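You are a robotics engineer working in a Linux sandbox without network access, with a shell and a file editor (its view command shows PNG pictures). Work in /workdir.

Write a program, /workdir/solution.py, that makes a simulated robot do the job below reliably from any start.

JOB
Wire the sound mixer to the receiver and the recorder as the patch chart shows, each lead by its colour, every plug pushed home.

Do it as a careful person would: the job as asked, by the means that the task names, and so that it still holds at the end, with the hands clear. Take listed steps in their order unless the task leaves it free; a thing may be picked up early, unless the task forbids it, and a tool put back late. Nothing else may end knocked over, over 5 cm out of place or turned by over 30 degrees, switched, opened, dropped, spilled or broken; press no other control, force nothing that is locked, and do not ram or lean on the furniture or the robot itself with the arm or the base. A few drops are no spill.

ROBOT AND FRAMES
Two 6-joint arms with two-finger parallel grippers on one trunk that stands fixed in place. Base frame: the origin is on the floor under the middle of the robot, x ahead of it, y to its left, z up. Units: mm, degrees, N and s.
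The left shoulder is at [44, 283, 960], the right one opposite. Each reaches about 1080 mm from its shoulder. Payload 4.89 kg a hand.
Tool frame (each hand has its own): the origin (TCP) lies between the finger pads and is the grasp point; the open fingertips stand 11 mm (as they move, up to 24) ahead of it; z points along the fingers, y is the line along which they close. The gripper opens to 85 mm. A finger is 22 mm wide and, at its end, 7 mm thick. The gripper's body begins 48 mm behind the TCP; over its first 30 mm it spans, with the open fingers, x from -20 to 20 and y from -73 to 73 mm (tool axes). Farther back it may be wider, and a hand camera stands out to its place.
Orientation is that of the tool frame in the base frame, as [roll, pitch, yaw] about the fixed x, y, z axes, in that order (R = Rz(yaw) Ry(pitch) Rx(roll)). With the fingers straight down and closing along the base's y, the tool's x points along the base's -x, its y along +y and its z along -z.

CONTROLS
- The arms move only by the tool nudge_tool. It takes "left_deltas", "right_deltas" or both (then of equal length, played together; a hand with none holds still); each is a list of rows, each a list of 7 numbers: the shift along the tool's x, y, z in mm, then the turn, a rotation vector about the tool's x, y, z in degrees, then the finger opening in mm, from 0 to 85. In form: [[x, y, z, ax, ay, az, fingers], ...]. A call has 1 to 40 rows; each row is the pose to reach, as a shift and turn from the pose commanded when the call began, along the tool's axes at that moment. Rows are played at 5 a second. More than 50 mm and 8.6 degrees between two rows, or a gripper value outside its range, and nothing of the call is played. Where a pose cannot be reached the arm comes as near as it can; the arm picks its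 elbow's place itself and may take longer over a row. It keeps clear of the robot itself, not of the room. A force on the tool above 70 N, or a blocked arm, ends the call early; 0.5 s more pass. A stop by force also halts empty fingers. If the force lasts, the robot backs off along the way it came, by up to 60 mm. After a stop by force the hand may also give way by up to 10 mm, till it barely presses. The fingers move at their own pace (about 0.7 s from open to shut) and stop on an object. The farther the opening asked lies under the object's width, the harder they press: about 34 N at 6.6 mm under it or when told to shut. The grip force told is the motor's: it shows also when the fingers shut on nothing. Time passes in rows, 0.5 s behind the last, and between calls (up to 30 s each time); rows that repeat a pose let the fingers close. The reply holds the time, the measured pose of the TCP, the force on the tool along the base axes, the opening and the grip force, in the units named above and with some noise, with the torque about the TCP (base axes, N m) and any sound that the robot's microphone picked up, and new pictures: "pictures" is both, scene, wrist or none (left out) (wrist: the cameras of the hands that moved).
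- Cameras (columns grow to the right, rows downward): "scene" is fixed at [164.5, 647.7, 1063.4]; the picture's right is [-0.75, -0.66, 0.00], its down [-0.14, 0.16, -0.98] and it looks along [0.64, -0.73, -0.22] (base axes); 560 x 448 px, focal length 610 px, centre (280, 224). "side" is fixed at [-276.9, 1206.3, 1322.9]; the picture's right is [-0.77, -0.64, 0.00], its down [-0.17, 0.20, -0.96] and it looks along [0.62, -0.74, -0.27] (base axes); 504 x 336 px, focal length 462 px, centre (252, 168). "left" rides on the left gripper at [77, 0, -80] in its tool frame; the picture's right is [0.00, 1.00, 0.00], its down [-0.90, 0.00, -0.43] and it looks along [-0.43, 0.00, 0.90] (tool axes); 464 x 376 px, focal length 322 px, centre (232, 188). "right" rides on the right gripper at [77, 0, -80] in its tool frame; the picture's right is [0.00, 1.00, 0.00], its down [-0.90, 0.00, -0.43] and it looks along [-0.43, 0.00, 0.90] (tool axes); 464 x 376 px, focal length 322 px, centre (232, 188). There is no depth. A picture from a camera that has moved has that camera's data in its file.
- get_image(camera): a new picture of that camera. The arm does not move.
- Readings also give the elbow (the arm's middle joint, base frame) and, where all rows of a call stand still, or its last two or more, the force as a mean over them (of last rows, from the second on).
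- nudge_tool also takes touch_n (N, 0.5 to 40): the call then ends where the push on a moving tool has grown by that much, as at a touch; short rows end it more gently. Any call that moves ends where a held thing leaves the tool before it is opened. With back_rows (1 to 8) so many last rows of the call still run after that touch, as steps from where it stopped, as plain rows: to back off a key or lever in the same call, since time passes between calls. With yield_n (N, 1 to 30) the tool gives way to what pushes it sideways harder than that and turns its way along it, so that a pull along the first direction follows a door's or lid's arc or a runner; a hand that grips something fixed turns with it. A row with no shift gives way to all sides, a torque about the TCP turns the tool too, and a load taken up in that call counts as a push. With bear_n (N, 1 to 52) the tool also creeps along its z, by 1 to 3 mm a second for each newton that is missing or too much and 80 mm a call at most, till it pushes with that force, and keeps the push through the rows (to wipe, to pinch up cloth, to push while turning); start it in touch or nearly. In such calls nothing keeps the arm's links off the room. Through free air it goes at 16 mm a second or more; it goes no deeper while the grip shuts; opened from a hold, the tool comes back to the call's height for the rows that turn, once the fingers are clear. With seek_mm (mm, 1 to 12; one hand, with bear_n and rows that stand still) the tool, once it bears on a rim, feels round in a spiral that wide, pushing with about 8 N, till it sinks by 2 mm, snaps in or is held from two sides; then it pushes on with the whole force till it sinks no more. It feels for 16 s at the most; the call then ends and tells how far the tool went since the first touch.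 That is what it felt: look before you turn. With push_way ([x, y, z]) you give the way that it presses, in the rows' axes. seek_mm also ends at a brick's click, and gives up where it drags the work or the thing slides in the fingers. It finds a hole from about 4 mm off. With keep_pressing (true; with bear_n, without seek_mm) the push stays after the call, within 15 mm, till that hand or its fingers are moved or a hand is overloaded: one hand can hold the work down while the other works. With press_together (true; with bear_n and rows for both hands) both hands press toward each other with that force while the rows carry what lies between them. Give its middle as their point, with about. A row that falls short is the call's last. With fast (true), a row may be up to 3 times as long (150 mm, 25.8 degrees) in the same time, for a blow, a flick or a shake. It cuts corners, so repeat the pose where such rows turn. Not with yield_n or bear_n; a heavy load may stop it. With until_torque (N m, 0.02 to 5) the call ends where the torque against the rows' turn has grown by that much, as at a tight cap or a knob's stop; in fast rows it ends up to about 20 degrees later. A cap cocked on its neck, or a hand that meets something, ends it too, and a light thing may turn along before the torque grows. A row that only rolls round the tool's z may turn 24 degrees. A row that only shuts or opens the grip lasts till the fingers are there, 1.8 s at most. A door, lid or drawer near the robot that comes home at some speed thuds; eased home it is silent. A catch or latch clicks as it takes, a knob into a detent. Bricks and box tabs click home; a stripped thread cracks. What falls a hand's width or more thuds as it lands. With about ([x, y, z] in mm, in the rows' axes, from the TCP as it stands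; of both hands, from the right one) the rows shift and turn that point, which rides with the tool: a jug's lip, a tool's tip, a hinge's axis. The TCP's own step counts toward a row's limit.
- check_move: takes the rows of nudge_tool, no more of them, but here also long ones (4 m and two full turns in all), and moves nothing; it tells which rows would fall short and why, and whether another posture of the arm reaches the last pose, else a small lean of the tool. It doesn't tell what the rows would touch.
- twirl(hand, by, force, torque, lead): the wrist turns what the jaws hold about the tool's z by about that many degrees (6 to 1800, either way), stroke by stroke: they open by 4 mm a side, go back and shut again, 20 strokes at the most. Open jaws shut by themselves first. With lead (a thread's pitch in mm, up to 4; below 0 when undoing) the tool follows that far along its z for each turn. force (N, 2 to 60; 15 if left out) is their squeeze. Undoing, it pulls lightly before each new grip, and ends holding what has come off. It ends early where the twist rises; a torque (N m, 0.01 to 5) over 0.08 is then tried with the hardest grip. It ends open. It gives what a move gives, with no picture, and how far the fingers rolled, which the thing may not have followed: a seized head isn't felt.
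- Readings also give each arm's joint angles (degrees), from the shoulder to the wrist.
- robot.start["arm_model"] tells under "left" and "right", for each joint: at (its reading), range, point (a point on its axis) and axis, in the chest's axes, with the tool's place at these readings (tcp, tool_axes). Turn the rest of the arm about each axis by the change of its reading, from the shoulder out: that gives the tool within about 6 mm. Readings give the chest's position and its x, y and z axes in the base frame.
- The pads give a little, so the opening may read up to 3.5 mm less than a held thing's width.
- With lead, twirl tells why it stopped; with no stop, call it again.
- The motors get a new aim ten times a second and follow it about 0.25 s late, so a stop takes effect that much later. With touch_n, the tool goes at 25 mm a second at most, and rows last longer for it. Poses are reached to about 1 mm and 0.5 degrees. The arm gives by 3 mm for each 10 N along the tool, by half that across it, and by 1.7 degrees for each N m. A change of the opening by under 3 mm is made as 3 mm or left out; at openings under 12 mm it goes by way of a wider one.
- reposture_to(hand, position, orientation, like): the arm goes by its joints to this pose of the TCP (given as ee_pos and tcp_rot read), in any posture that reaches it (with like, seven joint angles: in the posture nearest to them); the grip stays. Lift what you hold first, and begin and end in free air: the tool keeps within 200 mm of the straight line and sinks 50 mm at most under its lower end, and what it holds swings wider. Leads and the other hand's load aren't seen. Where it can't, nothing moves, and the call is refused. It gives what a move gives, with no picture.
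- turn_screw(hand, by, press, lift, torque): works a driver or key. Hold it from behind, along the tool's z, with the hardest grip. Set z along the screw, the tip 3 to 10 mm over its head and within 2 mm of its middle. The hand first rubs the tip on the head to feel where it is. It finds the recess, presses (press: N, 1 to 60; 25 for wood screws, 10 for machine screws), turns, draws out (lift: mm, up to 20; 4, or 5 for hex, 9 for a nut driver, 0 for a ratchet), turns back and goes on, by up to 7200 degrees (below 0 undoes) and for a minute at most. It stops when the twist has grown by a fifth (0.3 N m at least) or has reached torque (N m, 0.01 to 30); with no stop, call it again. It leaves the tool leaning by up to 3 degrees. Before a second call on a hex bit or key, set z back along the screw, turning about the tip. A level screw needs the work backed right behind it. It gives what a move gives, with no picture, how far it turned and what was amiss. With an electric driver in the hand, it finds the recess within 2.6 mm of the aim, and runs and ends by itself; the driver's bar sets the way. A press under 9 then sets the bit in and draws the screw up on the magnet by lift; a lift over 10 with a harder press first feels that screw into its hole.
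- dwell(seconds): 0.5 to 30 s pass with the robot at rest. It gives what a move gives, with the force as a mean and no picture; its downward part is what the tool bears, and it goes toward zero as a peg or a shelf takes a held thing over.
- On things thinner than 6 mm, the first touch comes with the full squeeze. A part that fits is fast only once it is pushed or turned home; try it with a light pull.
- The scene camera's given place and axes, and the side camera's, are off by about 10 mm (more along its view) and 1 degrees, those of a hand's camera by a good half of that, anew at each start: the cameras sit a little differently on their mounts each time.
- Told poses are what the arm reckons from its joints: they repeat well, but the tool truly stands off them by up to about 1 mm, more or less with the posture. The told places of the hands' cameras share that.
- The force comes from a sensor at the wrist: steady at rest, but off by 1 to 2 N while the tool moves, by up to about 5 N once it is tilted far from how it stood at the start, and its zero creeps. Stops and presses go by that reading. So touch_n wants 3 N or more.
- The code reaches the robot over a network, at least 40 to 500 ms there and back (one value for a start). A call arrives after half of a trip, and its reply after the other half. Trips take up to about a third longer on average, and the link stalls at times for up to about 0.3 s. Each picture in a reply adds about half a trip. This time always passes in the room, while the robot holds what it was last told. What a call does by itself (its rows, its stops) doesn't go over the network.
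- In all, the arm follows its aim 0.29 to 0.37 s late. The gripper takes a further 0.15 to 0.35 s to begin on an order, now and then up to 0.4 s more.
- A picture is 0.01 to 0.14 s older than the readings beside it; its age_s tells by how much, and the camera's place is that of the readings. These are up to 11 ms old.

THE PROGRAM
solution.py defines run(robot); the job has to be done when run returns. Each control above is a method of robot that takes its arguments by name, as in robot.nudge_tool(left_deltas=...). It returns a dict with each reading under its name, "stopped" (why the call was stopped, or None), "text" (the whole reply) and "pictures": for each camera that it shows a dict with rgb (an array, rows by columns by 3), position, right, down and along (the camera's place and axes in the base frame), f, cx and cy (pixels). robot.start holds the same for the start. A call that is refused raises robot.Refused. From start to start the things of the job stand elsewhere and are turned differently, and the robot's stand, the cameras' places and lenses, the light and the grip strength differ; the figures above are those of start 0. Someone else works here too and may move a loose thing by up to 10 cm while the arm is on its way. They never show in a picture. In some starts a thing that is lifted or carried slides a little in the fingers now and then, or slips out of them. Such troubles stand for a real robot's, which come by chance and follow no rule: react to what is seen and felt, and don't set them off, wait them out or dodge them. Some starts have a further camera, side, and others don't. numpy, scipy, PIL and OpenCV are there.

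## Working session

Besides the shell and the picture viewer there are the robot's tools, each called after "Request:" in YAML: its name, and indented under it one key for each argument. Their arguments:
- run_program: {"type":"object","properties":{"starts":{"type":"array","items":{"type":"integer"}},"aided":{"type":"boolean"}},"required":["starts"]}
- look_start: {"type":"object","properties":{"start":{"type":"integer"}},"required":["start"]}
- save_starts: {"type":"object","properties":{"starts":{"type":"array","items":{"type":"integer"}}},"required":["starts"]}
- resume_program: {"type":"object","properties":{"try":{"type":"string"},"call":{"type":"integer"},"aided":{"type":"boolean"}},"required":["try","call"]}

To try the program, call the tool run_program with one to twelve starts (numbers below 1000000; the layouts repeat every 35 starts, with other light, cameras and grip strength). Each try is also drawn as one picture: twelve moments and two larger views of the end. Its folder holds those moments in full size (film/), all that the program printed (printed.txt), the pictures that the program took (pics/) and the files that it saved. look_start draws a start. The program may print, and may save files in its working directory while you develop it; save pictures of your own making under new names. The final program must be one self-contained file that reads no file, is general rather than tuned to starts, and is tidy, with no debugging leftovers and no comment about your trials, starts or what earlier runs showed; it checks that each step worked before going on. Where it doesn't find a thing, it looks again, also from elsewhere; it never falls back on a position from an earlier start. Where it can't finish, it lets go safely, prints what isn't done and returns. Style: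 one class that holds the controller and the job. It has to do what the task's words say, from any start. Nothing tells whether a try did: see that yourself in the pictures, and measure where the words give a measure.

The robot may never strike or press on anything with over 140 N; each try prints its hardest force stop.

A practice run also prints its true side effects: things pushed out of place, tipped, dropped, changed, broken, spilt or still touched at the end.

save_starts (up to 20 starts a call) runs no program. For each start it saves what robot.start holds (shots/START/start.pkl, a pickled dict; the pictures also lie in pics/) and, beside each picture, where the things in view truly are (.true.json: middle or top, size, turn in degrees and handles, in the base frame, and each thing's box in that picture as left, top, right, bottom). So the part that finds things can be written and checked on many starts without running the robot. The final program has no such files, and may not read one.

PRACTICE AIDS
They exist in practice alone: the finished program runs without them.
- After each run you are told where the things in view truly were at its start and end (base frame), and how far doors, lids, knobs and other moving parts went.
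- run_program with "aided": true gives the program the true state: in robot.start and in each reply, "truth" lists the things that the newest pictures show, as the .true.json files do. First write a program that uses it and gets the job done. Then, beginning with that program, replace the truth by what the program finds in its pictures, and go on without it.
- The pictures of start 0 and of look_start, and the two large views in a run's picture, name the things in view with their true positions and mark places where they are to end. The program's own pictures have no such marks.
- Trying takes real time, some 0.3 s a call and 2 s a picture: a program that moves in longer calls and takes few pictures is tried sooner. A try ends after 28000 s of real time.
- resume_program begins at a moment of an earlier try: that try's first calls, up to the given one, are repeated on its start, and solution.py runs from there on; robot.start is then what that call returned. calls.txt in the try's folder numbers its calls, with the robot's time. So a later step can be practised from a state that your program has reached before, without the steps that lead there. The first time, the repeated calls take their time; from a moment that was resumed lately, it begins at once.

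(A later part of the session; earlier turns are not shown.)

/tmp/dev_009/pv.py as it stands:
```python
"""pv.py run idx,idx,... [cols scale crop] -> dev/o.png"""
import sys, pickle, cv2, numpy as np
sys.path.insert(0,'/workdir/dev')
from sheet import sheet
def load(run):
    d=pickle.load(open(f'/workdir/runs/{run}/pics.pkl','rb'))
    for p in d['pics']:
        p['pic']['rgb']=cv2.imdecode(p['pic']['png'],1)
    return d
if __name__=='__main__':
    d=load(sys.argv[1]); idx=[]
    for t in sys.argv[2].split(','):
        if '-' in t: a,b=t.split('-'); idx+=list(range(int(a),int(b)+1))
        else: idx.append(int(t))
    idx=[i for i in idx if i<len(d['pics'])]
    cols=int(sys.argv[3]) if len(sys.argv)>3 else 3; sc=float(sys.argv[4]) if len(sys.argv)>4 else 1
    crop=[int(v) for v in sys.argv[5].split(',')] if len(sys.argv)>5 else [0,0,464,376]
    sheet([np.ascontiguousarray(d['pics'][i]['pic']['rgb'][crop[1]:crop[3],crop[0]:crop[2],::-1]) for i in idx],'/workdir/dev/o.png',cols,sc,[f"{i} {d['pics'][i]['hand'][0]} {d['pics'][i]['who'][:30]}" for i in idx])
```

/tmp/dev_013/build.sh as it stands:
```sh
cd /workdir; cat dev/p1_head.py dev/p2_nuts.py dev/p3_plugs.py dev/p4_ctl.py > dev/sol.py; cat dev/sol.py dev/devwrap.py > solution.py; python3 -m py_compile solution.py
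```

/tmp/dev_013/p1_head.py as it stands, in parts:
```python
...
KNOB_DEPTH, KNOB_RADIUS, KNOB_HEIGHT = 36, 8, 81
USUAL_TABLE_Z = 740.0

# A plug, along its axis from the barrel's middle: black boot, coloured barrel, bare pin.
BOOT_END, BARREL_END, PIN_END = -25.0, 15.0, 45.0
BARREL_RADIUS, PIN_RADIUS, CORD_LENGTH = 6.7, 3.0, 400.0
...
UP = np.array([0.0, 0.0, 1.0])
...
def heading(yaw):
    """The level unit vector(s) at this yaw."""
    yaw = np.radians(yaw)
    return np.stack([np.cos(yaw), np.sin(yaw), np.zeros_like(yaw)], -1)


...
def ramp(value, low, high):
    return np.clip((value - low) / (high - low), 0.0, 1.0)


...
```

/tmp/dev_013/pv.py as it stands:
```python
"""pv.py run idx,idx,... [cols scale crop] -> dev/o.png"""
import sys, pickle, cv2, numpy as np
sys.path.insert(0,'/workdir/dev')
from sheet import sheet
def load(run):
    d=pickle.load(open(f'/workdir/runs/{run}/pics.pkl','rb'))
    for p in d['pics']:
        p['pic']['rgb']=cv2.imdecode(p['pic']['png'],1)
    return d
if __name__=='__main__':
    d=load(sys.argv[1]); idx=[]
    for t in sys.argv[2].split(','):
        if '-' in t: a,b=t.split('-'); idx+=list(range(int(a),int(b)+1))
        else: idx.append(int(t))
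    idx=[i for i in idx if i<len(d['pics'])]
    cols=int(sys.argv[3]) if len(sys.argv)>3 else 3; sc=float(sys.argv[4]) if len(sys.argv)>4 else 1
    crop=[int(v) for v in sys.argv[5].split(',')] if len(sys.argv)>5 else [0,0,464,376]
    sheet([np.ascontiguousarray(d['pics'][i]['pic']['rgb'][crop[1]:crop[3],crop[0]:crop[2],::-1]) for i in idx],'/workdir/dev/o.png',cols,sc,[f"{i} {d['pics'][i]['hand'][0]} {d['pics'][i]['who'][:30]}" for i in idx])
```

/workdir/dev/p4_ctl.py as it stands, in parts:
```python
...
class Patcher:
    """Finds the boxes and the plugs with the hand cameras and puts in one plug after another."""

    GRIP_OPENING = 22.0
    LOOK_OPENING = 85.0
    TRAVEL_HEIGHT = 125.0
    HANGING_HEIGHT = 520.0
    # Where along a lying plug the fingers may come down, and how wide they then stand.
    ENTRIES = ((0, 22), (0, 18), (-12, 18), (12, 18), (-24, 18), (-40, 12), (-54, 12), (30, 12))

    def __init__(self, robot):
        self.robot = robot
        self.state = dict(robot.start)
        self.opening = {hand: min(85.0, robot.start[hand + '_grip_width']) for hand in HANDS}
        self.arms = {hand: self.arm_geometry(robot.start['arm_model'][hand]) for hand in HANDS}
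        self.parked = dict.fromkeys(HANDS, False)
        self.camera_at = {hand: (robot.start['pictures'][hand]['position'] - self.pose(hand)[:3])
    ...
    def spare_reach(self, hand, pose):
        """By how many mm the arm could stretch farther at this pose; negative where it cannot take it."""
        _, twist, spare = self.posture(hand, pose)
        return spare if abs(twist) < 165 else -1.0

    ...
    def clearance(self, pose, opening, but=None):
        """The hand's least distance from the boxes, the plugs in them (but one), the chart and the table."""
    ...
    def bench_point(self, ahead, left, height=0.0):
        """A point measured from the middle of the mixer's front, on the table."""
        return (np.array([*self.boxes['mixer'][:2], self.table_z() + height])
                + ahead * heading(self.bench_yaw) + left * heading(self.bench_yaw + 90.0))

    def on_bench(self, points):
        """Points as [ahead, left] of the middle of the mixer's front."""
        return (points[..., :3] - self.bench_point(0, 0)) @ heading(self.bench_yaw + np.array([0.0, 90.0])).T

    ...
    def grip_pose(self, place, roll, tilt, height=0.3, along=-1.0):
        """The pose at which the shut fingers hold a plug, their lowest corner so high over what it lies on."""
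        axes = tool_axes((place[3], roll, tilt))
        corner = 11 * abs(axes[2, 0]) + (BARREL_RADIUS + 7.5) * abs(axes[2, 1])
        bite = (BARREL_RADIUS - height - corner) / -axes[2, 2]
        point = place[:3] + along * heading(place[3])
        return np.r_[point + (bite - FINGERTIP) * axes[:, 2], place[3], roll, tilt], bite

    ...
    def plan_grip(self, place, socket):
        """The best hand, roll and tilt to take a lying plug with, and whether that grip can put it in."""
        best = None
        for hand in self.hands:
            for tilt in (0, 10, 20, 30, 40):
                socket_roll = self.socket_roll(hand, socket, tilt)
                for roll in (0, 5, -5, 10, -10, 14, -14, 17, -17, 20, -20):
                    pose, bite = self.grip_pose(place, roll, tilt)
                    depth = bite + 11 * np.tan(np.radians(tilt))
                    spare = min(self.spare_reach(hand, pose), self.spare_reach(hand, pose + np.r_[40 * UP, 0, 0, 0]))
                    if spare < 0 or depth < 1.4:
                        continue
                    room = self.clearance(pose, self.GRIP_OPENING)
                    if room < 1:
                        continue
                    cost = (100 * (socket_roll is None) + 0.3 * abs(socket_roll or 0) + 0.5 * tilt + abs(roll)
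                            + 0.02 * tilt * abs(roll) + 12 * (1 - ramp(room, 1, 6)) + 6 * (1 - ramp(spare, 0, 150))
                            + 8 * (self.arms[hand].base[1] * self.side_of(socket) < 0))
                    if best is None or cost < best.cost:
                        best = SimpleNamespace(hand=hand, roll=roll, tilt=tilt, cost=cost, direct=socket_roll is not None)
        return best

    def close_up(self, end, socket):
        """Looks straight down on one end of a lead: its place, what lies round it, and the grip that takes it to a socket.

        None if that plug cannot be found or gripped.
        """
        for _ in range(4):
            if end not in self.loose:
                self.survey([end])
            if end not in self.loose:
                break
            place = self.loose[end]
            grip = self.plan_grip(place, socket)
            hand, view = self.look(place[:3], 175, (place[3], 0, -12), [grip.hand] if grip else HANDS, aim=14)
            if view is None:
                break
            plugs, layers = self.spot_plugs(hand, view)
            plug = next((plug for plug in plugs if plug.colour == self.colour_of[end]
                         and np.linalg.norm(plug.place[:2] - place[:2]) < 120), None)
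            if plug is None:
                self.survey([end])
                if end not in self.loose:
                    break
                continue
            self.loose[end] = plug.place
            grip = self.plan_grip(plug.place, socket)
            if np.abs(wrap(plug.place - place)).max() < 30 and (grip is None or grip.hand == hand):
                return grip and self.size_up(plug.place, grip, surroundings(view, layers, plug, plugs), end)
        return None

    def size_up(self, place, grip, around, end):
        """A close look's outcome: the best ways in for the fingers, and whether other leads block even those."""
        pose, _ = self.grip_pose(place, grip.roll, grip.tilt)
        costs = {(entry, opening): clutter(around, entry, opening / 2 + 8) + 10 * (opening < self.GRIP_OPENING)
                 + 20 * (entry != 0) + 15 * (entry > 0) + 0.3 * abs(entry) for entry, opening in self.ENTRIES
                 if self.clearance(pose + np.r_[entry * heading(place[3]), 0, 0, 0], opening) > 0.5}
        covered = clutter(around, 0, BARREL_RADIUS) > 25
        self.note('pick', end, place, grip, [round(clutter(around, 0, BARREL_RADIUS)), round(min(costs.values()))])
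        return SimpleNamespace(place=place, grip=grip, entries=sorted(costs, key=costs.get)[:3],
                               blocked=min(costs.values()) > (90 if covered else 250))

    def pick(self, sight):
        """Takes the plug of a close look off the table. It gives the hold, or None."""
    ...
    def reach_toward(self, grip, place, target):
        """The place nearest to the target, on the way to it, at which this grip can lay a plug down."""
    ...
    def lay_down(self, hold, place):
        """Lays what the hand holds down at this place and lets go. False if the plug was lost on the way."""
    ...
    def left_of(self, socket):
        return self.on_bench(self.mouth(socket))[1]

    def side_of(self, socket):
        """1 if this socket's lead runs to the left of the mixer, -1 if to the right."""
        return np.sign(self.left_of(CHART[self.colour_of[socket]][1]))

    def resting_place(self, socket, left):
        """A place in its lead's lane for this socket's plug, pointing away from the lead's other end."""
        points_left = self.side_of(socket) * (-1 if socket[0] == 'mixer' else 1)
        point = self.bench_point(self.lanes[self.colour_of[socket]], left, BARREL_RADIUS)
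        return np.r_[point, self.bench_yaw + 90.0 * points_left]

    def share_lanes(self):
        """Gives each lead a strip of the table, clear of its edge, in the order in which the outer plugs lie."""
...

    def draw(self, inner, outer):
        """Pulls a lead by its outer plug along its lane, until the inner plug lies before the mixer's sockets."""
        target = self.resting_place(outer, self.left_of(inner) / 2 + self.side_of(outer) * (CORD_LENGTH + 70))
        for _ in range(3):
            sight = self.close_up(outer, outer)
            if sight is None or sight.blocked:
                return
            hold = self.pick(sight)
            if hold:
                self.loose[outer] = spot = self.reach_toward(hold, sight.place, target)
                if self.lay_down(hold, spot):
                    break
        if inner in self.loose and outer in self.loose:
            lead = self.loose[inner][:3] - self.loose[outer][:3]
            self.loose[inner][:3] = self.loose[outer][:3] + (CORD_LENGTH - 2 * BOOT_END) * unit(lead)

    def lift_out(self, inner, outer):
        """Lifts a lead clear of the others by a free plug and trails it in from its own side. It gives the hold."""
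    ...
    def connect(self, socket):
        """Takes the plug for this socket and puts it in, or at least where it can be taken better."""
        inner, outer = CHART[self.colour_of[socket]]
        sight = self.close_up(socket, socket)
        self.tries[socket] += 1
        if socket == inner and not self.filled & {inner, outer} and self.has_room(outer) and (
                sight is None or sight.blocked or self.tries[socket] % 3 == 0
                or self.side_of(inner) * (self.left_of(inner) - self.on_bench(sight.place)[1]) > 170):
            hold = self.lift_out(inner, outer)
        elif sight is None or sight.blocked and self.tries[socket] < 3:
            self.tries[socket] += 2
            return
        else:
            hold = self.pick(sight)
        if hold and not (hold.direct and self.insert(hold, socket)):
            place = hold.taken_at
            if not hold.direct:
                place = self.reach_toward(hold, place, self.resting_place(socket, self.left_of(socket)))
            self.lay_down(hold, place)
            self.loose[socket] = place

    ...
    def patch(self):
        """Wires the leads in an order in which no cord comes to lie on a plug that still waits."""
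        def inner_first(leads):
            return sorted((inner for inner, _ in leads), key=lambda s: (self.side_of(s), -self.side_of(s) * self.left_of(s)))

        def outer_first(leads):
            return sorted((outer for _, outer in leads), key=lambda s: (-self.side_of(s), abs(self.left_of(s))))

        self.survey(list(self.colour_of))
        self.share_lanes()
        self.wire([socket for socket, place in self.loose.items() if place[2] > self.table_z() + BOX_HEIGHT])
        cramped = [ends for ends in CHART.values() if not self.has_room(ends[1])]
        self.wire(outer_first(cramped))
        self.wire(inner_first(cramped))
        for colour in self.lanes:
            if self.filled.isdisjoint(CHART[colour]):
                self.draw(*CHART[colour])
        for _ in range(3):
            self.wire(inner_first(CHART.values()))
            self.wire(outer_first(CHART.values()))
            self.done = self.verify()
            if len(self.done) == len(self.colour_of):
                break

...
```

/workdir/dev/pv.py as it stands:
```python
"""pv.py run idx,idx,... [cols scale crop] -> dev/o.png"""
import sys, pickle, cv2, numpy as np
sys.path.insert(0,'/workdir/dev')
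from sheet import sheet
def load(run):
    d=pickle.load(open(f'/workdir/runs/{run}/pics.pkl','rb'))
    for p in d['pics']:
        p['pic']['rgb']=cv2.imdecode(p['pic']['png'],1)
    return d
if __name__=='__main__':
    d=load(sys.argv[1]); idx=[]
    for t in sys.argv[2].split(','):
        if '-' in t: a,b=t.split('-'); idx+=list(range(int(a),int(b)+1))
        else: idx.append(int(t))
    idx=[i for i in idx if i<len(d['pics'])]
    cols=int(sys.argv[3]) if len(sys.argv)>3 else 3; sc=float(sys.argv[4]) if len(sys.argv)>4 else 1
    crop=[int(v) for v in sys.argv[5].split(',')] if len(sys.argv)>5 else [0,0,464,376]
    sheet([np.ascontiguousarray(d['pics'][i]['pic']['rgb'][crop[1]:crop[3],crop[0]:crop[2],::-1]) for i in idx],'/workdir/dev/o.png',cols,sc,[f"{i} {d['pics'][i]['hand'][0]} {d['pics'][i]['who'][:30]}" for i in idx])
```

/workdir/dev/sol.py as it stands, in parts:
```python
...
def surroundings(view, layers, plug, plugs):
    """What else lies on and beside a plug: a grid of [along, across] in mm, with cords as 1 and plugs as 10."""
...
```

```bash
cd /workdir && python dev/pv.py 014_start51 13,21,22,29,31,32,41,43,44,45,46,69 4 1; python dev/lg.py 014_start51 154 172 | cut -c1-150; python dev/lg.py 014_start63 | cut -c1-600 | sed -n 8,18p
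```

```text
154 357.9 l view<look<close_up [666.6 367.4 827.2 87.9 -0.1 -12.1] F [0.2 0 0.4] w 85.3 PIC41 
 spotted [(yellow, [665.0, 314.2, 746.6, 85.0], 0.82)]
 pick (receiver, GUEST) [665 314.2 746.6 85 ] (left, roll=0, tilt=0, cost=0.0, direct=True) [0, 0]
155 359.6 l travel [666.3 367.1 865.3 87.9 -0.2 -12 ] F [-0.7 -0.4 0.1] w 85.3 
156 361.4 l travel<land [665.4 313.4 864.1 84.8 0.2 -0.1] F [0.8 0.5 -0.5] w 22.3 
157 363.2 l travel<land [664.2 313.3 839.7 84.8 0.3 -0.2] F [0.8 0.1 -0.3] w 22.3 
158 366.7 l land<pick<draw [664.9 313.1 773.1 85.3 0 0.2] F [0.5 0.5 0 ] w 22.3 
159 369.3 l land<pick<draw [665.5 313.1 764 84.8 -0.4 -0.1] F [0.6 -0.5 -0.1] w 22.3 TOUCH 
 landed 0 22 -0.4
160 370.3 l pick<draw<patch [664.7 313.6 764 85.3 0 0.3] F [-0.1 -0.5 -0.6] w 22.3 
161 372.4 l set_fingers<close_on<pick<draw [664.7 313.6 764.2 85.3 0 0.2] F [0 -0.2 -0.2] w 14.0 
162 373.4 l view<close_on<pick [664.7 313.6 764.2 85.3 0 0.2] F [0.1 -0.3 -0.3] w 14.0 PIC42 
 closed 0.0 (left, middle=([-0.6, -0 , 17.6]), roll=0.0, tilt=0.2, taken_at=([665 , 314.2, 746.6, 85 ]))
163 377.0 l carry<pick<draw [663.9 297.5 829.7 85.3 0.1 0.3] F [-0.3 -0.1 -1.9] w 14.0 
164 385.2 l carry<lay_down<draw [675.5 480.5 822.8 91.8 0.1 0 ] F [0.3 -0.7 -0.9] w 14.0 
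165 387.8 l lay_down<draw<patch [674.9 479.4 779.8 91.8 -0.2 0.3] F [0.2 -0.9 -0.6] w 14.0 
166 389.8 l lay_down<draw<patch [675.6 480.1 764.9 92.3 0.1 0 ] F [-0.1 0 -0.6] w 14.0 
167 391.6 l set_fingers<release<lay_down<draw [675.5 480.1 764.8 91.8 0.2 -0.1] F [-0.2 0.5 0 ] w 22.7 
168 392.7 l release<lay_down [675.4 476.8 799.3 91.8 0.1 -0.1] F [0.1 0 -0.4] w 22.7 
169 394.0 l park [675 476.4 865.8 91.8 0.1 -0.1] F [0.4 0.4 -0.7] w 22.3 [heard: thud]
170 396.6 l park<travel [483 572.9 1050.1 20.1 0.4 0.2] F [-0.2 -0.2 -0.4] w 85.3 [heard: thud, thud]
171 401.1 r travel<look [733.2 -6.7 864.8 95.6 -10 -12.2] F [0.1 -0.5 -0.3] w 85.3 
172 403.4 r travel<look [733 -7 825.5 95.5 -10.1 -12 ] F [0.5 -0.2 0.3] w 85.3 
@131 p32 OUT R [735.1 -65.2 746.4 94.5] r r0 t0 c0.0 [0, 0] landed 0 22 -0.4 closed33 0.4 h0.4 box34[809.2 8.5 -0 ] 0.84 h0.2 entered 11.9 pushed T 20.1 | see36:y646/41/-100(0.82),r706/65/-96(0.79),w682/-42/94(0.76)
@154 p36 OUT L [681.6 -41.5 746.4 94.5] r r0 t0 c0.0 [0, 0] landed 0 22 -0.6 closed37 1.0 h0.6 box38[810.3 8.5 0.4] 0.95 h-0.1 entered 12.1 pushed T 19.1 | see40:g778/-230/-92(0.83) | see41:g786/217/88(0.93) | see42:g778/-231/-91(0.88) | see43:g778/-230/-92(0.84) | see44:g777/-231/-91(0.87) | see45:g778/-230/-92(0.84) | see46:g786/217/88(0.94) | see47:g778/-231/-92(0.87) | see48:g779/-230/-92(0.83) | see49:g778/-231/-91(0.88) | see50:g779/-230/-92(0.83) | see51:g786/217/88(0.93) | see52:g777/-231/-91(0.87) | see53:g778/-230/-93(0.82) | see54:r706/62/-96(0.87)
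@255 p54 IN 2 [705.7 61.7 747.2 -96 ] l r0 t0 c0.0 [0, 8] landed 0 22 -0.7 closed55 0.2 h0.0 box56[810.6 10 0.1] 0.91 h0.0 entered 11.9 pushed T 20.1 | see58:y645/40/-100(0.85)
@278 p58 IN 3 [645.3 39.9 747.2 -100 ] l r0 t0 c0.0 [0, 0] landed 0 22 -1.0 closed59 0.2 h0.2 box60[811.6 10.1 -0.1] 0.91 h0.2 entered 11.7 pushed T 18.4 | see62:g778/-231/-91(0.85) | see63:g778/-230/-92(0.84) | see64:g786/217/89(0.93) | see65:g778/-231/-91(0.85) | see66:g778/-231/-92(0.83) | see67:g777/-231/-91(0.87) | see68:g778/-230/-92(0.83) | see69:g786/217/89(0.93) | see70:g778/-231/-91(0.89) | see71:g779/-230/-92(0.84) | see72:g778/-231/-91(0.88) | see73:g779/-230/-92(0.83) | see74:g786/217/88(0.93) | see75:g778/-231/-91(0.87) | see76:g779/-230/-93(0.83) | see77:g778/-231/-91(0.88) | se
@397 p79 BOOM [785.5 216.8 747.2 88.5] l r-20 t10 c40.9 [0, 2] landed 0 22 0.1 closed80 -0.7 lift (mixer, IN 1) -16.7 [569.9] h0.2 box81[811.1 10.3 0.1] 0.76 h0.6 entered 11.4 pushed T 23.2 | see83:g739/474/100(0.91) | see84:g739/474/100(0.81)
@426 p84 BOOM [738.9 474.2 747.2 100 ] l r0 t0 c0.0 [0, 0] landed 0 22 -0.8 closed85 -1.1 h0.2 box86[810.4 259.9 -0.2] 0.91 h0.2 entered 11.5 pushed T 19.1 | see88: | see89:y673/361/74(0.84),r708/390/66(0.83) | see90:y673/362/74(0.92),r709/392/66(0.88)
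@455 p90 GUEST [673.2 362.1 747.2 73.5] l r0 t0 c0.0 [0, 29] landed 0 18 -0.6 closed91 -0.7 h0.4 box92[810.2 259.5 0.3] 0.93 h0.6 entered 11.6 pushed T 19.4 | see94:r702/385/65(0.88)
@478 p94 HOST [702.3 385.2 747.2 65 ] l r0 t0 c0.0 [0, 3] landed 0 22 -0.7 closed95 0.0 h0.2 box96[811 260.2 -0 ] 0.91 h0.2 entered 11.7 pushed T 19.1 | see98: | see99:b741/-456/-76(0.78),w699/-406/-77(0.76) | see100:b741/-456/-76(0.88),w699/-408/-78(0.79)
@508 p100 LEFT [698.8 -407.9 746.4 -78 ] r r0 t0 c0.0 [0, 0] landed 0 22 -0.5 closed101 0.2 h-0.1 box102[804 -239.4 -0.6] 0.9 h-0.3 entered 11.6 pushed T 24.4 | see104:b740/-456/-77(0.86)
@531 p104 RIGHT [740.5 -456.2 746.4 -77 ] r r0 t0 c0.0 [0, 2] landed 0 22 -0.6 closed105 0.2 h0.4 box106[807.9 -237.3 -2 ] 0.89 h0.0 entered 11.8 pushed T 23.0 box108[810.7 8.7 -0 ] 0.98
@553 p108 gaps {IN 3: -0.6, OUT L: -0.8, IN 1: -1.0, IN 2: -0.6, OUT R: -0.8} box109[811.7 260.2 -0.2] 0.97
```

View /workdir/dev/o.png

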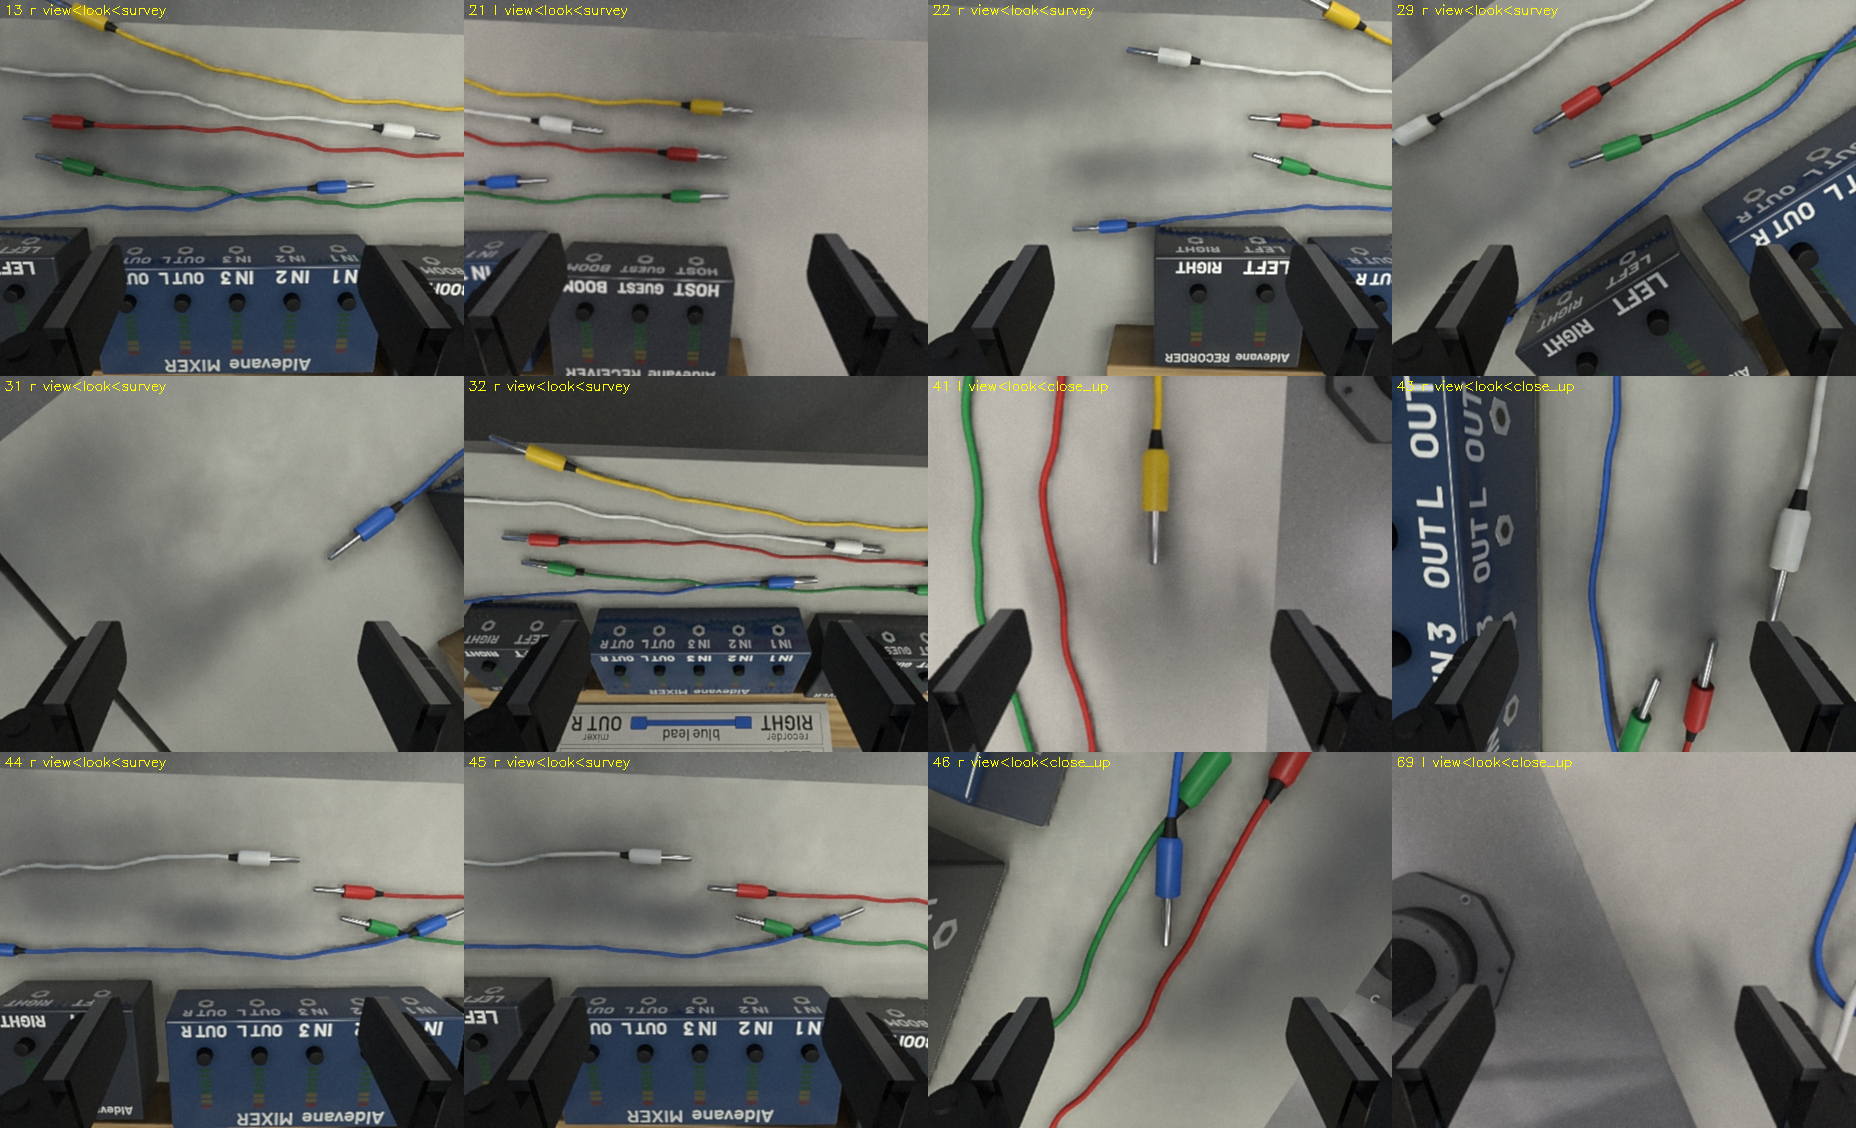

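```bash
cd /workdir && python - <<'EOF'
p='dev/p4_ctl.py'
s=open(p).read()
def rep(a,b,n=1):
    global s
    assert s.count(a)==n,(a,s.count(a))
    s=s.replace(a,b)
rep('''        """The best hand, roll and tilt to take a lying plug with, and whether that grip can put it in."""
        best = None
        for hand in self.hands:
            for tilt in (0, 10, 20, 30, 40):
                socket_roll = self.socket_roll(hand, socket, tilt)
                for roll in (0, 5, -5, 10, -10, 14, -14, 17, -17, 20, -20):
                    pose, bite = self.grip_pose(place, roll, tilt)
                    depth = bite + 11 * np.tan(np.radians(tilt))
                    spare = min(self.spare_reach(hand, pose), self.spare_reach(hand, pose + np.r_[40 * UP, 0, 0, 0]))
                    if spare < 0 or depth < 1.4:
                        continue
                    room = self.clearance(pose, self.GRIP_OPENING)
                    if room < 1:
                        continue
                    cost = (100 * (socket_roll is None) + 0.3 * abs(socket_roll or 0) + 0.5 * tilt + abs(roll)
                            + 0.02 * tilt * abs(roll) + 12 * (1 - ramp(room, 1, 6)) + 6 * (1 - ramp(spare, 0, 150))
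                            + 8 * (self.arms[hand].base[1] * self.side_of(socket) < 0))
                    if best is None or cost < best.cost:
                        best = SimpleNamespace(hand=hand, roll=roll, tilt=tilt, cost=cost, direct=socket_roll is not None)
        return best
''','''        """The best hand, roll, tilt and spot to take a lying plug with, and whether that grip can put it in."""
        best = None
        for hand, tilt in product(self.hands, (0, 10, 20, 30, 40)):
            socket_roll = self.socket_roll(hand, socket, tilt)
            for (lean, aside), side in product(self.LEANS, (1, -1)):
                roll, spot = side * lean, place - np.r_[side * aside * heading(place[3] + 90.0), 0]
                pose, bite = self.grip_pose(spot, roll, tilt)
                spare = min(self.spare_reach(hand, pose), self.spare_reach(hand, pose + np.r_[40 * UP, 0, 0, 0]))
                if spare < 0 or bite + 11 * np.tan(np.radians(tilt)) < 1.4:
                    continue
                room = self.clearance(pose, self.GRIP_OPENING)
                cost = (100 * (socket_roll is None) + 0.3 * abs(socket_roll or 0) + 0.5 * tilt + lean + 3 * aside
                        + 0.02 * tilt * lean + 12 * (1 - ramp(room, 1, 6)) + 6 * (1 - ramp(spare, 0, 150))
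                        + 8 * (self.arms[hand].base[1] * self.side_of(socket) < 0))
                if room >= 1 and (best is None or cost < best.cost):
                    best = SimpleNamespace(hand=hand, roll=roll, tilt=tilt, cost=cost, place=spot,
                                           direct=socket_roll is not None)
        return best
''')
rep('''    ENTRIES = ((0, 22),''','''    ENTRIES = ((0, 22),''')
rep('''    # Where along a lying plug the fingers''','''    # How far the hand may lean away from a box that a plug lies beside, and how far it may then stand off the plug.
    LEANS = ((0, 0), (5, 0), (10, 0), (14, 0), (17, 0), (20, 0), (17, 2), (20, 2), (20, 3.5))
    # Where along a lying plug the fingers''')
rep("self.size_up(plug.place, grip, surroundings(view, layers, plug, plugs), end)","self.size_up(grip, surroundings(view, layers, plug, plugs), end)")
rep('''    def size_up(self, place, grip, around, end):
        """A close look's outcome: the best ways in for the fingers, and whether other leads block even those."""
''','''    def size_up(self, grip, around, end):
        """A close look's outcome: the best ways in for the fingers, and whether other leads block even those."""
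        place = grip.place
''')
rep('''    def resting_place(self, socket, left):
        """A place in its lead's lane for this socket's plug, pointing away from the lead's other end."""
        points_left = self.side_of(socket) * (-1 if socket[0] == 'mixer' else 1)
        point = self.bench_point(self.lanes[self.colour_of[socket]], left, BARREL_RADIUS)
''','''    def resting_place(self, socket, left, lane=None):
        """A place in its lead's lane, or in this one, for a socket's plug, pointing away from the lead's other end."""
        points_left = self.side_of(socket) * (-1 if socket[0] == 'mixer' else 1)
        point = self.bench_point(lane or self.lanes[self.colour_of[socket]], left, BARREL_RADIUS)
''')
rep('''    def draw(self, inner, outer):
        """Pulls a lead by its outer plug along its lane, until the inner plug lies before the mixer's sockets."""
        target = self.resting_place(outer, self.left_of(inner) / 2 + self.side_of(outer) * (CORD_LENGTH + 70))
        for _ in range(3):
            sight = self.close_up(outer, outer)
            if sight is None or sight.blocked:
                return
            hold = self.pick(sight)
            if hold:
                self.loose[outer] = spot = self.reach_toward(hold, sight.place, target)
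                if self.lay_down(hold, spot):
                    break
        if inner in self.loose and outer in self.loose:
''','''    def relay(self, end, target):
        """Takes up one end of a lead and lays it down at a place, or as near it as the hand reaches. True if it did."""
        for _ in range(3):
            sight = self.close_up(end, end)
            if sight is None or sight.blocked:
                break
            if hold := self.pick(sight):
                self.loose[end] = self.reach_toward(hold, sight.place, target)
                if self.lay_down(hold, self.loose[end]):
                    return True
        return False

    def clear_edge(self):
        """Brings back the plugs that lie on the table's very edge, before a pull on their cords tips them over it."""
        for end, place in list(self.loose.items()):
            ahead, left = self.on_bench(place)
            if ahead < 15 - TABLE_DEPTH:
                self.relay(end, self.resting_place(end, left + 15 * np.sin(np.radians(place[3] - self.bench_yaw)), 40 - TABLE_DEPTH))

    def draw(self, inner, outer):
        """Pulls a lead by its outer plug along its lane, until the inner plug lies before the mixer's sockets."""
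        target = self.resting_place(outer, self.left_of(inner) / 2 + self.side_of(outer) * (CORD_LENGTH + 70))
        if self.relay(outer, target) and inner in self.loose:
''')
rep('''            hold = self.lift_out(inner, outer)
        elif sight is None or sight.blocked and self.tries[socket] < 3:
            self.tries[socket] += 2
            return
        else:
            hold = self.pick(sight)
''','''            hold = self.lift_out(inner, outer)
            self.tries[socket] += 2 * (hold is None)
        elif sight is None or sight.blocked and self.tries[socket] < 3:
            self.tries[socket] += 2
            return
        else:
            hold = self.pick(sight)
''')
rep('''        self.share_lanes()
''','''        self.share_lanes()
        self.clear_edge()
''')
open(p,'w').write(s)
p='dev/p1_head.py'
s=open(p).read()
rep("USUAL_TABLE_Z = 740.0\n","USUAL_TABLE_Z = 740.0\n# How much table there is in front of the boxes.\nTABLE_DEPTH = 218.0\n")
open(p,'w').write(s)
EOF
bash dev/build.sh && python -c "import solution"; python dev/lg.py 014_start60 | cut -c1-420 | grep -n "BOOM\|STOP\|thud"; python dev/lg.py 014_start36 | cut -c1-420 | grep "thud\|RIGHT"; python dev/lg.py 014_start43 | cut -c1-420 | sed -n 3,24p
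```

```text
6:@91 p27 BOOM [774.3 284 746 91 ] l r-17 t0 c17.0 [0, 1] landed 0 22 0.6 closed28 -0.1 | see29:r706/295/88(0.8)
14:@267 p55 BOOM [753.5 461.7 746 66.5] l r0 t0 c0.0 [0, 6] landed 0 22 0.0 closed56 0.2 h-4.0 | see58:g753/462/66(0.78)
15:@287 p58 BOOM [753.1 461.6 746 65.5] l r0 t0 c0.0 [0, 3] landed 0 22 0.0 closed59 1.6 <STOP@297> <thud@297> | see60: | see61:y646/326/66(0.79),r721/427/76(0.76),g743/442/63(0.66) | see62:g743/442/62(0.76)
16:@308 p62 BOOM [743.3 441.8 746 62 ] l r0 t0 c0.0 [0, 54] landed 30 12 0.3 closed63 -0.1 <STOP@319> hNone | see65:y647/328/66(0.86),r716/427/80(0.82)
21:@428 p83 BOOM [756.5 421.9 746 55 ] l r0 t0 c0.0 [0, 0] landed 0 22 0.2 closed84 0.8 h0.0 box85[810.5 263.5 -0.2] 0.87 h0.2 entered 12.1 pushed T 22.8 box87[811.3 11.4 0.1] 0.94
23:@452 p88 gaps {BOOM: -0.6, GUEST: 0.0, HOST: 0.0} box89[810.4 -214.2 -0.2] 0.97
25:@456 p89 END filled 10 tries {BOOM: 4} real 673
@59 p20 RIGHT [969.3 151.5 745.8 -43.5] l r0 t10 c35.8 [0, 1] landed 0 22 -0.7 closed21 -4.1 h4.0 <thud@76> | see23:b1000/126/2(0.81) | see24:b1000/126/5(0.91)
@83 p24 RIGHT [1000 126 745.8 5 ] l r0 t20 c28.4 [0, 0] landed 0 22 -0.4 closed25 -1.0 h1.0 box26[1012 204.5 45.6] 0.89 h0.2 entered 11.1 pushed T 20.5 | see28:g629/535/136(0.83),y572/473/134(0.8) | see29:r540/595/131(0.77),w638/357/119(0.76),y571/474/136(0.76),b713/364/126(0.73),g629/536/136(0.71) | see30:b712/365/124(0.84),w638/358/116(0.73)
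@393 p78 gaps {LEFT: -0.4, RIGHT: -0.6}
@394 p78 END filled 10 tries {RIGHT: 2} real 616
@46 p20 calibration left 38 [6.2 2.5 4 -0.5 0.7 0 780.1 850.8 -36.4 3.5 858.8 209.9 0.1] [0.4 0.7 1 ] | see21:y690/230/90(0.75),r723/256/92(0.73),b806/82/93(0.72),g826/257/88(0.67),w767/103/68(0.57) | see22:b809/-360/-90(0.85),r744/-187/-88(0.83),w684/-331/-96(0.83),y768/-200/-62(0.79),g814/-186/-91(0.73) | see23:b810/-360/-91(0.86)
@54 p23 RIGHT [809.5 -360.2 746.5 -91 ] r r0 t0 c1.9 [0, 2] landed 0 22 -0.0 closed24 0.2 | see25:w684/-332/-96(0.88)
@72 p25 LEFT [683.9 -331.6 746.5 -96 ] r r0 t0 c0.0 [0, 0] landed 0 22 0.0 closed26 0.2 | see27: | see28:y690/230/92(0.76),r723/256/91(0.72),g826/141/88(0.71) | see29:g827/144/90(0.82)
@97 p29 BOOM [827.2 143.5 746.8 89.5] l r-20 t0 c20.0 [0, 0] landed 0 22 0.2 closed30 -0.1 | see31:r724/256/90(0.81)
@114 p31 HOST [723.8 255.6 746.8 90.5] l r0 t0 c0.0 [0, 3] landed 0 22 -0.3 closed32 0.6 | see33:y690/232/98(0.83)
@132 p33 GUEST [689.6 231.7 746.8 98.5] l r0 t0 c0.0 [0, 0] landed 0 22 -0.3 closed34 0.0 | see35: | see36:b798/-234/-92(0.87),y737/-12/-89(0.87),r748/23/-88(0.72),g818/47/-72(0.7) | see37:y736/-13/-94(0.81),g819/45/-72(0.74),w759/84/66(0.69),r748/20/-84(0.68) | see38:w742/-357/-86(0.87),b799/-232/-90(0.86) | see39:y727/433/92(0.8),b772/207/116(0.77),w756/81/72(0.55) | see40:b773/207/115(0.85)
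@164 p40 OUT R [772.8 207.4 746.8 115 ] l r0 t0 c15.2 [0, 31] | see41:b799/-234/-90(0.94)
@169 p41 RIGHT [798.8 -233.9 746.5 -90.5] r r5 t0 c5.0 [0, 6] landed 0 22 -0.3 closed42 -0.1 lift (mixer, OUT R) 24.4 [-569.9] h-0.1 box43[851.2 -36.9 3.3] 0.79 h-0.5 entered 12.2 pushed T 23.7 | see45:w759/84/68(0.65)
@195 p45 OUT L [759.1 84.4 746.5 68 ] r r0 t0 c3.9 [0, 54] | see46:w743/-358/-88(0.77)
@200 p46 LEFT [742.7 -357.6 746.5 -87.5] r r0 t0 c0.0 [0, 73] landed 0 18 3.7 closed47 -0.1 lift (mixer, OUT L) -97.7 [-544.9] h-0.1 box48[851.6 -37.6 3.7] 0.91 h-0.7 entered 12.5 pushed T 23.3 | see50:r742/-51/-88(0.7) | see51:r742/-51/-89(0.76),g818/-84/-48(0.7) | see52:g819/-83/-47(0.82)
@234 p52 IN 1 [818.8 -83 746.8 -47 ] l r0 t30 c21.4 [0, 4] landed 0 22 22.1 landed 0 18 21.7 landed -12 18 -0.0 closed53 -2.0 hNone | see55: | see56:r742/-51/-90(0.83),y748/-183/-84(0.82),g794/-58/-48(0.76) | see57:g794/-58/-46(0.88)
@271 p57 IN 1 [794 -58.1 746.8 -46.5] l r0 t0 c4.4 [0, 0] landed 0 22 -0.3 closed58 -0.7 h0.0 box59[851.4 -36.2 4.1] 0.69 h-0.1 entered 12.5 pushed T 36.3 | see61:r741/-50/-92(0.8)
@294 p61 IN 2 [741.1 -50.3 746.8 -91.5] l r0 t0 c2.5 [0, 45] landed -40 12 -0.1 closed62 -0.1 h0.0 box63[859.7 -33.3 0.3] 0.84 h-0.3 entered 12.6 pushed T 21.9 | see65:y747/-183/-78(0.86)
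@320 p65 IN 3 [746.8 -183.3 746.5 -78 ] r r0 t0 c8.0 [0, 46] landed 0 18 4.3 closed66 1.2 h-1.0 box67[860.4 -34 0 ] 0.92 h-1.3 entered 11.6 pushed F 24.9 pushed F 0.0 <STOP@339> pull 1.8 | see69: | see70:r752/362/83(0.72),g797/368/70(0.67) | see71:r753/365/82(0.87),g797/369/73(0.82)
@352 p71 BOOM [797.3 369.3 746.8 73 ] l r0 t0 c0.0 [0, 0] landed 0 22 -0.4 closed72 -0.4 h0.2 box73[857.9 209.8 0 ] 0.87 h0.0 entered 12.1 pushed T 23.8 | see75: | see76:r753/364/80(0.72),y729/258/87(0.68) | see77:r753/365/82(0.86),y729/261/85(0.8)
@381 p77 GUEST [729.3 260.7 746.8 85 ] l r0 t0 c0.0 [0, 100] landed 0 22 3.6 closed78 0.6 h0.2 box79[859.2 209.1 0.7] 0.89 h0.0 entered 12.2 pushed T 24.7 | see81:r753/364/76(0.83)
@404 p81 HOST [752.8 363.5 746.8 76.5] l r0 t0 c0.0 [0, 0] landed 0 22 -0.4 closed82 0.0 h0.2 box83[859.7 210 0.2] 0.89 h0.0 entered 11.4 pushed T 23.5 | see85: | see86: | see87: | see88:b662/-266/-78(0.89),w709/-311/-69(0.85) | see89:w710/-312/-70(0.85)
@438 p89 LEFT [709.5 -311.9 746.5 -69.5] r r0 t0 c0.0 [0, 0] landed 0 22 -0.4 closed90 0.2 h-0.3 box91[855.4 -271.3 1.6] 0.88 h-0.5 entered 12.0 pushed T 27.4 | see93:b662/-268/-79(0.89)
@461 p93 RIGHT [662.4 -267.5 746.5 -79 ] r r0 t0 c0.0 [0, 51] landed 0 18 -0.0 closed94 0.0 h-0.3 box95[860.3 -269.9 -0 ] 0.88 h-0.5 entered 11.9 pushed T 22.1 box97[860.4 -34 -0 ] 0.97
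@483 p97 gaps {OUT R: -0.8, IN 3: 6.7, OUT L: -0.4, IN 1: -0.6, IN 2: -0.6} closed98 -0.4 pushed T 11.8 box99[859.8 209.5 0.1] 0.9
@495 p99 gaps {GUEST: -0.4, BOOM: -0.4, HOST: -0.2} box100[860.5 -269.9 0.3] 0.97
@498 p100 gaps {RIGHT: -0.2, LEFT: -0.6} box101[860.6 -34 0.1] 0.97
```

```bash
cd /workdir && python dev/lg.py 014_start36 64 78 | cut -c1-200; python dev/lg.py 014_start43 328 343 | cut -c1-220; python dev/lg.py 014_start51 626 642 | cut -c1-200; python dev/pv.py 014_start36 20-23 4 1; cp dev/o.png dev/o1.png;  python dev/pv.py 014_start43 65-68 4 1; python -c "
import cv2,numpy as np
cv2.imwrite('dev/o.png',np.vstack([cv2.imread('dev/o1.png'),cv2.imread('dev/o.png')]))"
```

```text
64 132.6 l land<pick<connect [966.3 154.6 764.4 -43.6 0 9.8] F [0 0.9 1.9] w 21.6 TOUCH 
 landed 0 22 -0.7
65 133.6 l pick<connect<wire [966.4 154.6 764.4 -43.6 0 9.8] F [0.5 0.8 1.9] w 21.6 
66 135.4 l set_fingers<close_on<pick<connect [966.3 154.6 764.6 -43.1 0 9.8] F [0.3 0.3 1.2] w 14.0 
67 136.4 l view<close_on<pick [966.4 154.5 764.6 -43.1 0 9.8] F [0.5 0.3 1.6] w 14.0 PIC21 
 closed -4.1 (left, middle=([-0.9, -0 , 19.2]), roll=0.0, tilt=9.8, taken_at=([969.3, 151.5, 745.8, -43.5]))
68 140.0 l carry<pick<connect [947.2 172.2 828.7 -43.1 0 9.9] F [0.1 0.3 -0.2] w 14.0 
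69 144.2 l carry<insert<connect [961.5 108.7 880.6 47.8 -12.1 40.3] F [-0.5 -0.3 1.4] w 14.0 
70 145.2 l view<insert<connect [961.5 108.7 880.6 47.8 -12.1 40.3] F [-0.7 -0.7 0.9] w 14.0 PIC22 
 hold 4.0
71 149.5 l carry<lay_down<connect [961.6 158.1 823.3 -43.5 -0.1 9.9] F [-0.4 0.3 0.6] w 14.0 
72 152.1 l lay_down<connect<wire [967.7 153.3 780.2 -43.4 -0.1 9.9] F [0.2 -0.6 2 ] w 14.0 
73 154.0 l lay_down<connect<wire [969.3 151.2 764.7 -43.4 -0.1 9.9] F [0.5 0.3 1.3] w 14.0 
74 155.8 l set_fingers<release<lay_down<connect [969.4 151.3 764.6 -43.4 -0.1 9.9] F [0.1 -0.1 0.7] w 22.4 
75 156.9 l release<lay_down [963.3 157.7 799.3 -43.4 -0.1 10 ] F [-0.5 0.1 0.2] w 22.4 
76 158.3 l travel [963.4 157.6 863.7 -43.4 -0.1 9.9] F [1 0.3 -0.2] w 22.4 [heard: thud]
77 160.4 l travel<look [962.1 134.7 864.9 -43.5 9.7 17.8] F [-0.3 0.4 1.3] w 85.2 
78 162.2 l travel<look [962.9 136 840 -43.4 10.1 18.2] F [-0.6 0.3 1.6] w 85.2 
328 796.1 r view<close_on<pick [746.4 -182.5 769.8 -78.2 0.4 -0.2] F [0.3 0 1.5] w 13.5 PIC66 
 closed 1.2 (right, middle=([-0.9, 0 , 23.3]), roll=0.3, tilt=-0.2, taken_at=([746.8, -183.3, 746.5, -78 ]))
329 799.7 r carry<pick<connect [743.2 -166.9 833.9 -78.2 0.4 -0.2] F [-0.2 0.3 -1 ] w 13.5 
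330 806.2 r carry<insert<connect [757.6 -33.4 881.3 0 -0.3 40.1] F [-1.6 2.1 0.8] w 13.2 
331 807.3 r view<insert<connect [757.6 -33.4 881.3 0 -0.3 40.1] F [-1.3 2 0.7] w 13.2 PIC67 
 hold -1.0
 box mixer [860.4 -34 0 ] 0.92
332 809.5 r insert<connect<wire [788.1 -33.8 827.2 0.2 0.1 -0.4] F [0.1 -0.8 -0.5] w 13.2 
333 811.5 r insert<connect<wire [800.1 -34.3 803.2 0.3 0.1 -0.4] F [0 -0.1 0.4] w 13.2 
334 812.6 r insert<connect<wire [806.4 -33.8 803.1 -0.2 -0.2 0.2] F [-0.9 -0.1 -0.1] w 13.2 
335 813.7 r view<insert<connect [806.4 -33.8 803.1 -0.2 -0.1 0.3] F [-0.8 -0.2 -0.6] w 13.2 PIC68 
 hold -1.3
336 816.6 r insert<connect<wire [825 -34.1 803 0.1 0.1 -0.5] F [-4.3 1.8 0.1] w 12.9 
 entered 11.6
337 820.6 r push_home<insert [850 -34.7 810 -0.1 0 -0.3] F [-6.1 -1.1 1.6] w 0.0 TOUCH 
 pushed False 24.9
338 822.8 r push_home<insert [850 -34.7 810.2 -0.1 -0.1 -0.9] F [-5.8 -0.9 2.5] w 0.0 TOUCH 
 pushed False 0.0
339 824.3 r insert<connect [845.7 -34.7 810.4 -0.2 0.1 -0.4] F [1 -0.1 3 ] w 0.0 STOP stopped in row 4 (right hand): the held thing left the tool; the commanded pose is now the measured one 
 pull 1.8
340 826.1 r set_fingers<release<insert<connect [845.5 -34.7 810.4 -0.1 0.1 -0.4] F [-0.3 0.1 -0.4] w 22.1 
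341 827.1 r release<insert [843 -35.2 845.3 -0.1 0.1 -0.4] F [-0.3 0.3 0 ] w 22.1 
342 828.3 r park [842.7 -35 864.9 -0.1 0.1 -0.4] F [-0.2 -0.3 -0.3] w 22.1 
343 832.5 r park<travel [482.6 -573.8 1049.1 -20.1 0.2 0 ] F [-0.3 0.7 0.3] w 85.1 
626 1325.9 r carry<insert<connect [702.4 -143.8 868.7 28.9 -0.3 31.1] F [-1.7 0.7 0 ] w 14.0 
627 1330.5 r carry<insert<connect [701.4 -236.3 877.3 -1.7 0.2 40.2] F [-0.7 2.4 0 ] w 14.0 
628 1331.6 r view<insert<connect [701.4 -236.2 877.3 -1.6 0.2 40.2] F [-0.6 2 0.1] w 14.0 PIC153 
 hold 0.0
 box recorder [807.1 -210.6 -2.6] 0.89
629 1333.9 r insert<connect<wire [734.1 -237.4 823.3 -2.6 -0 0 ] F [-0.6 0.5 -0.8] w 14.0 
630 1335.8 r insert<connect<wire [745.9 -238.1 796.7 -2.6 -0 0 ] F [-1.1 0.4 -1 ] w 14.0 
631 1336.9 r insert<connect<wire [752.3 -238 797.2 -2.6 -0 0 ] F [-0.7 1.1 -0.9] w 14.0 
632 1337.9 r view<insert<connect [752.3 -238 797.3 -2.6 -0 0 ] F [-0.7 0.9 -1.1] w 14.0 PIC154 
 hold -0.1
633 1341.1 r insert<connect<wire [771.6 -238.6 797.3 -2.6 0 -0.2] F [-6.2 1.3 0.8] w 14.0 
 entered 11.9
634 1345.4 r push_home<insert [797.1 -241.9 795.8 -2.3 -0.2 -1 ] F [-3.9 -2 -1.5] w 14.0 TOUCH 
 pushed False 25.6
635 1347.7 r push_home<insert [797.2 -241.8 795.9 -2.3 -0.5 -0.8] F [-4.7 -2.4 0 ] w 14.0 TOUCH 
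 pushed False 0.0
636 1349.3 r insert<connect [793.5 -239.8 796.4 -2.7 -0.1 0 ] F [4 0.7 -3.8] w 14.0 
 pull 4.7
637 1351.6 r set_fingers<release<insert<connect [793.5 -239.7 796.4 -2.7 -0.2 -0.1] F [-0.6 -1.1 -0.7] w 22.3 
638 1352.7 r release<insert [788.6 -239.9 831.5 -2.7 -0.2 0 ] F [-0.7 -0.8 -1.3] w 22.3 
639 1353.7 r travel [788.8 -240.1 865.5 -2.7 -0.2 -0.1] F [-0.9 -0.6 -1.2] w 22.3 
640 1356.1 r travel<look [728.1 12.6 976 1.7 -0 -10 ] F [-1.2 -1 -1.3] w 85.3 
641 1357.2 r view<look<survey [728.1 12.7 975.7 1.8 0.1 -10.1] F [-0.5 -0.7 -1.2] w 85.3 PIC155 
 spotted []
642 1361.7 r park<travel [484.2 -574.7 1049.1 -20 0.3 0.2] F [-0.9 -1.3 -1.1] w 85.3 
```

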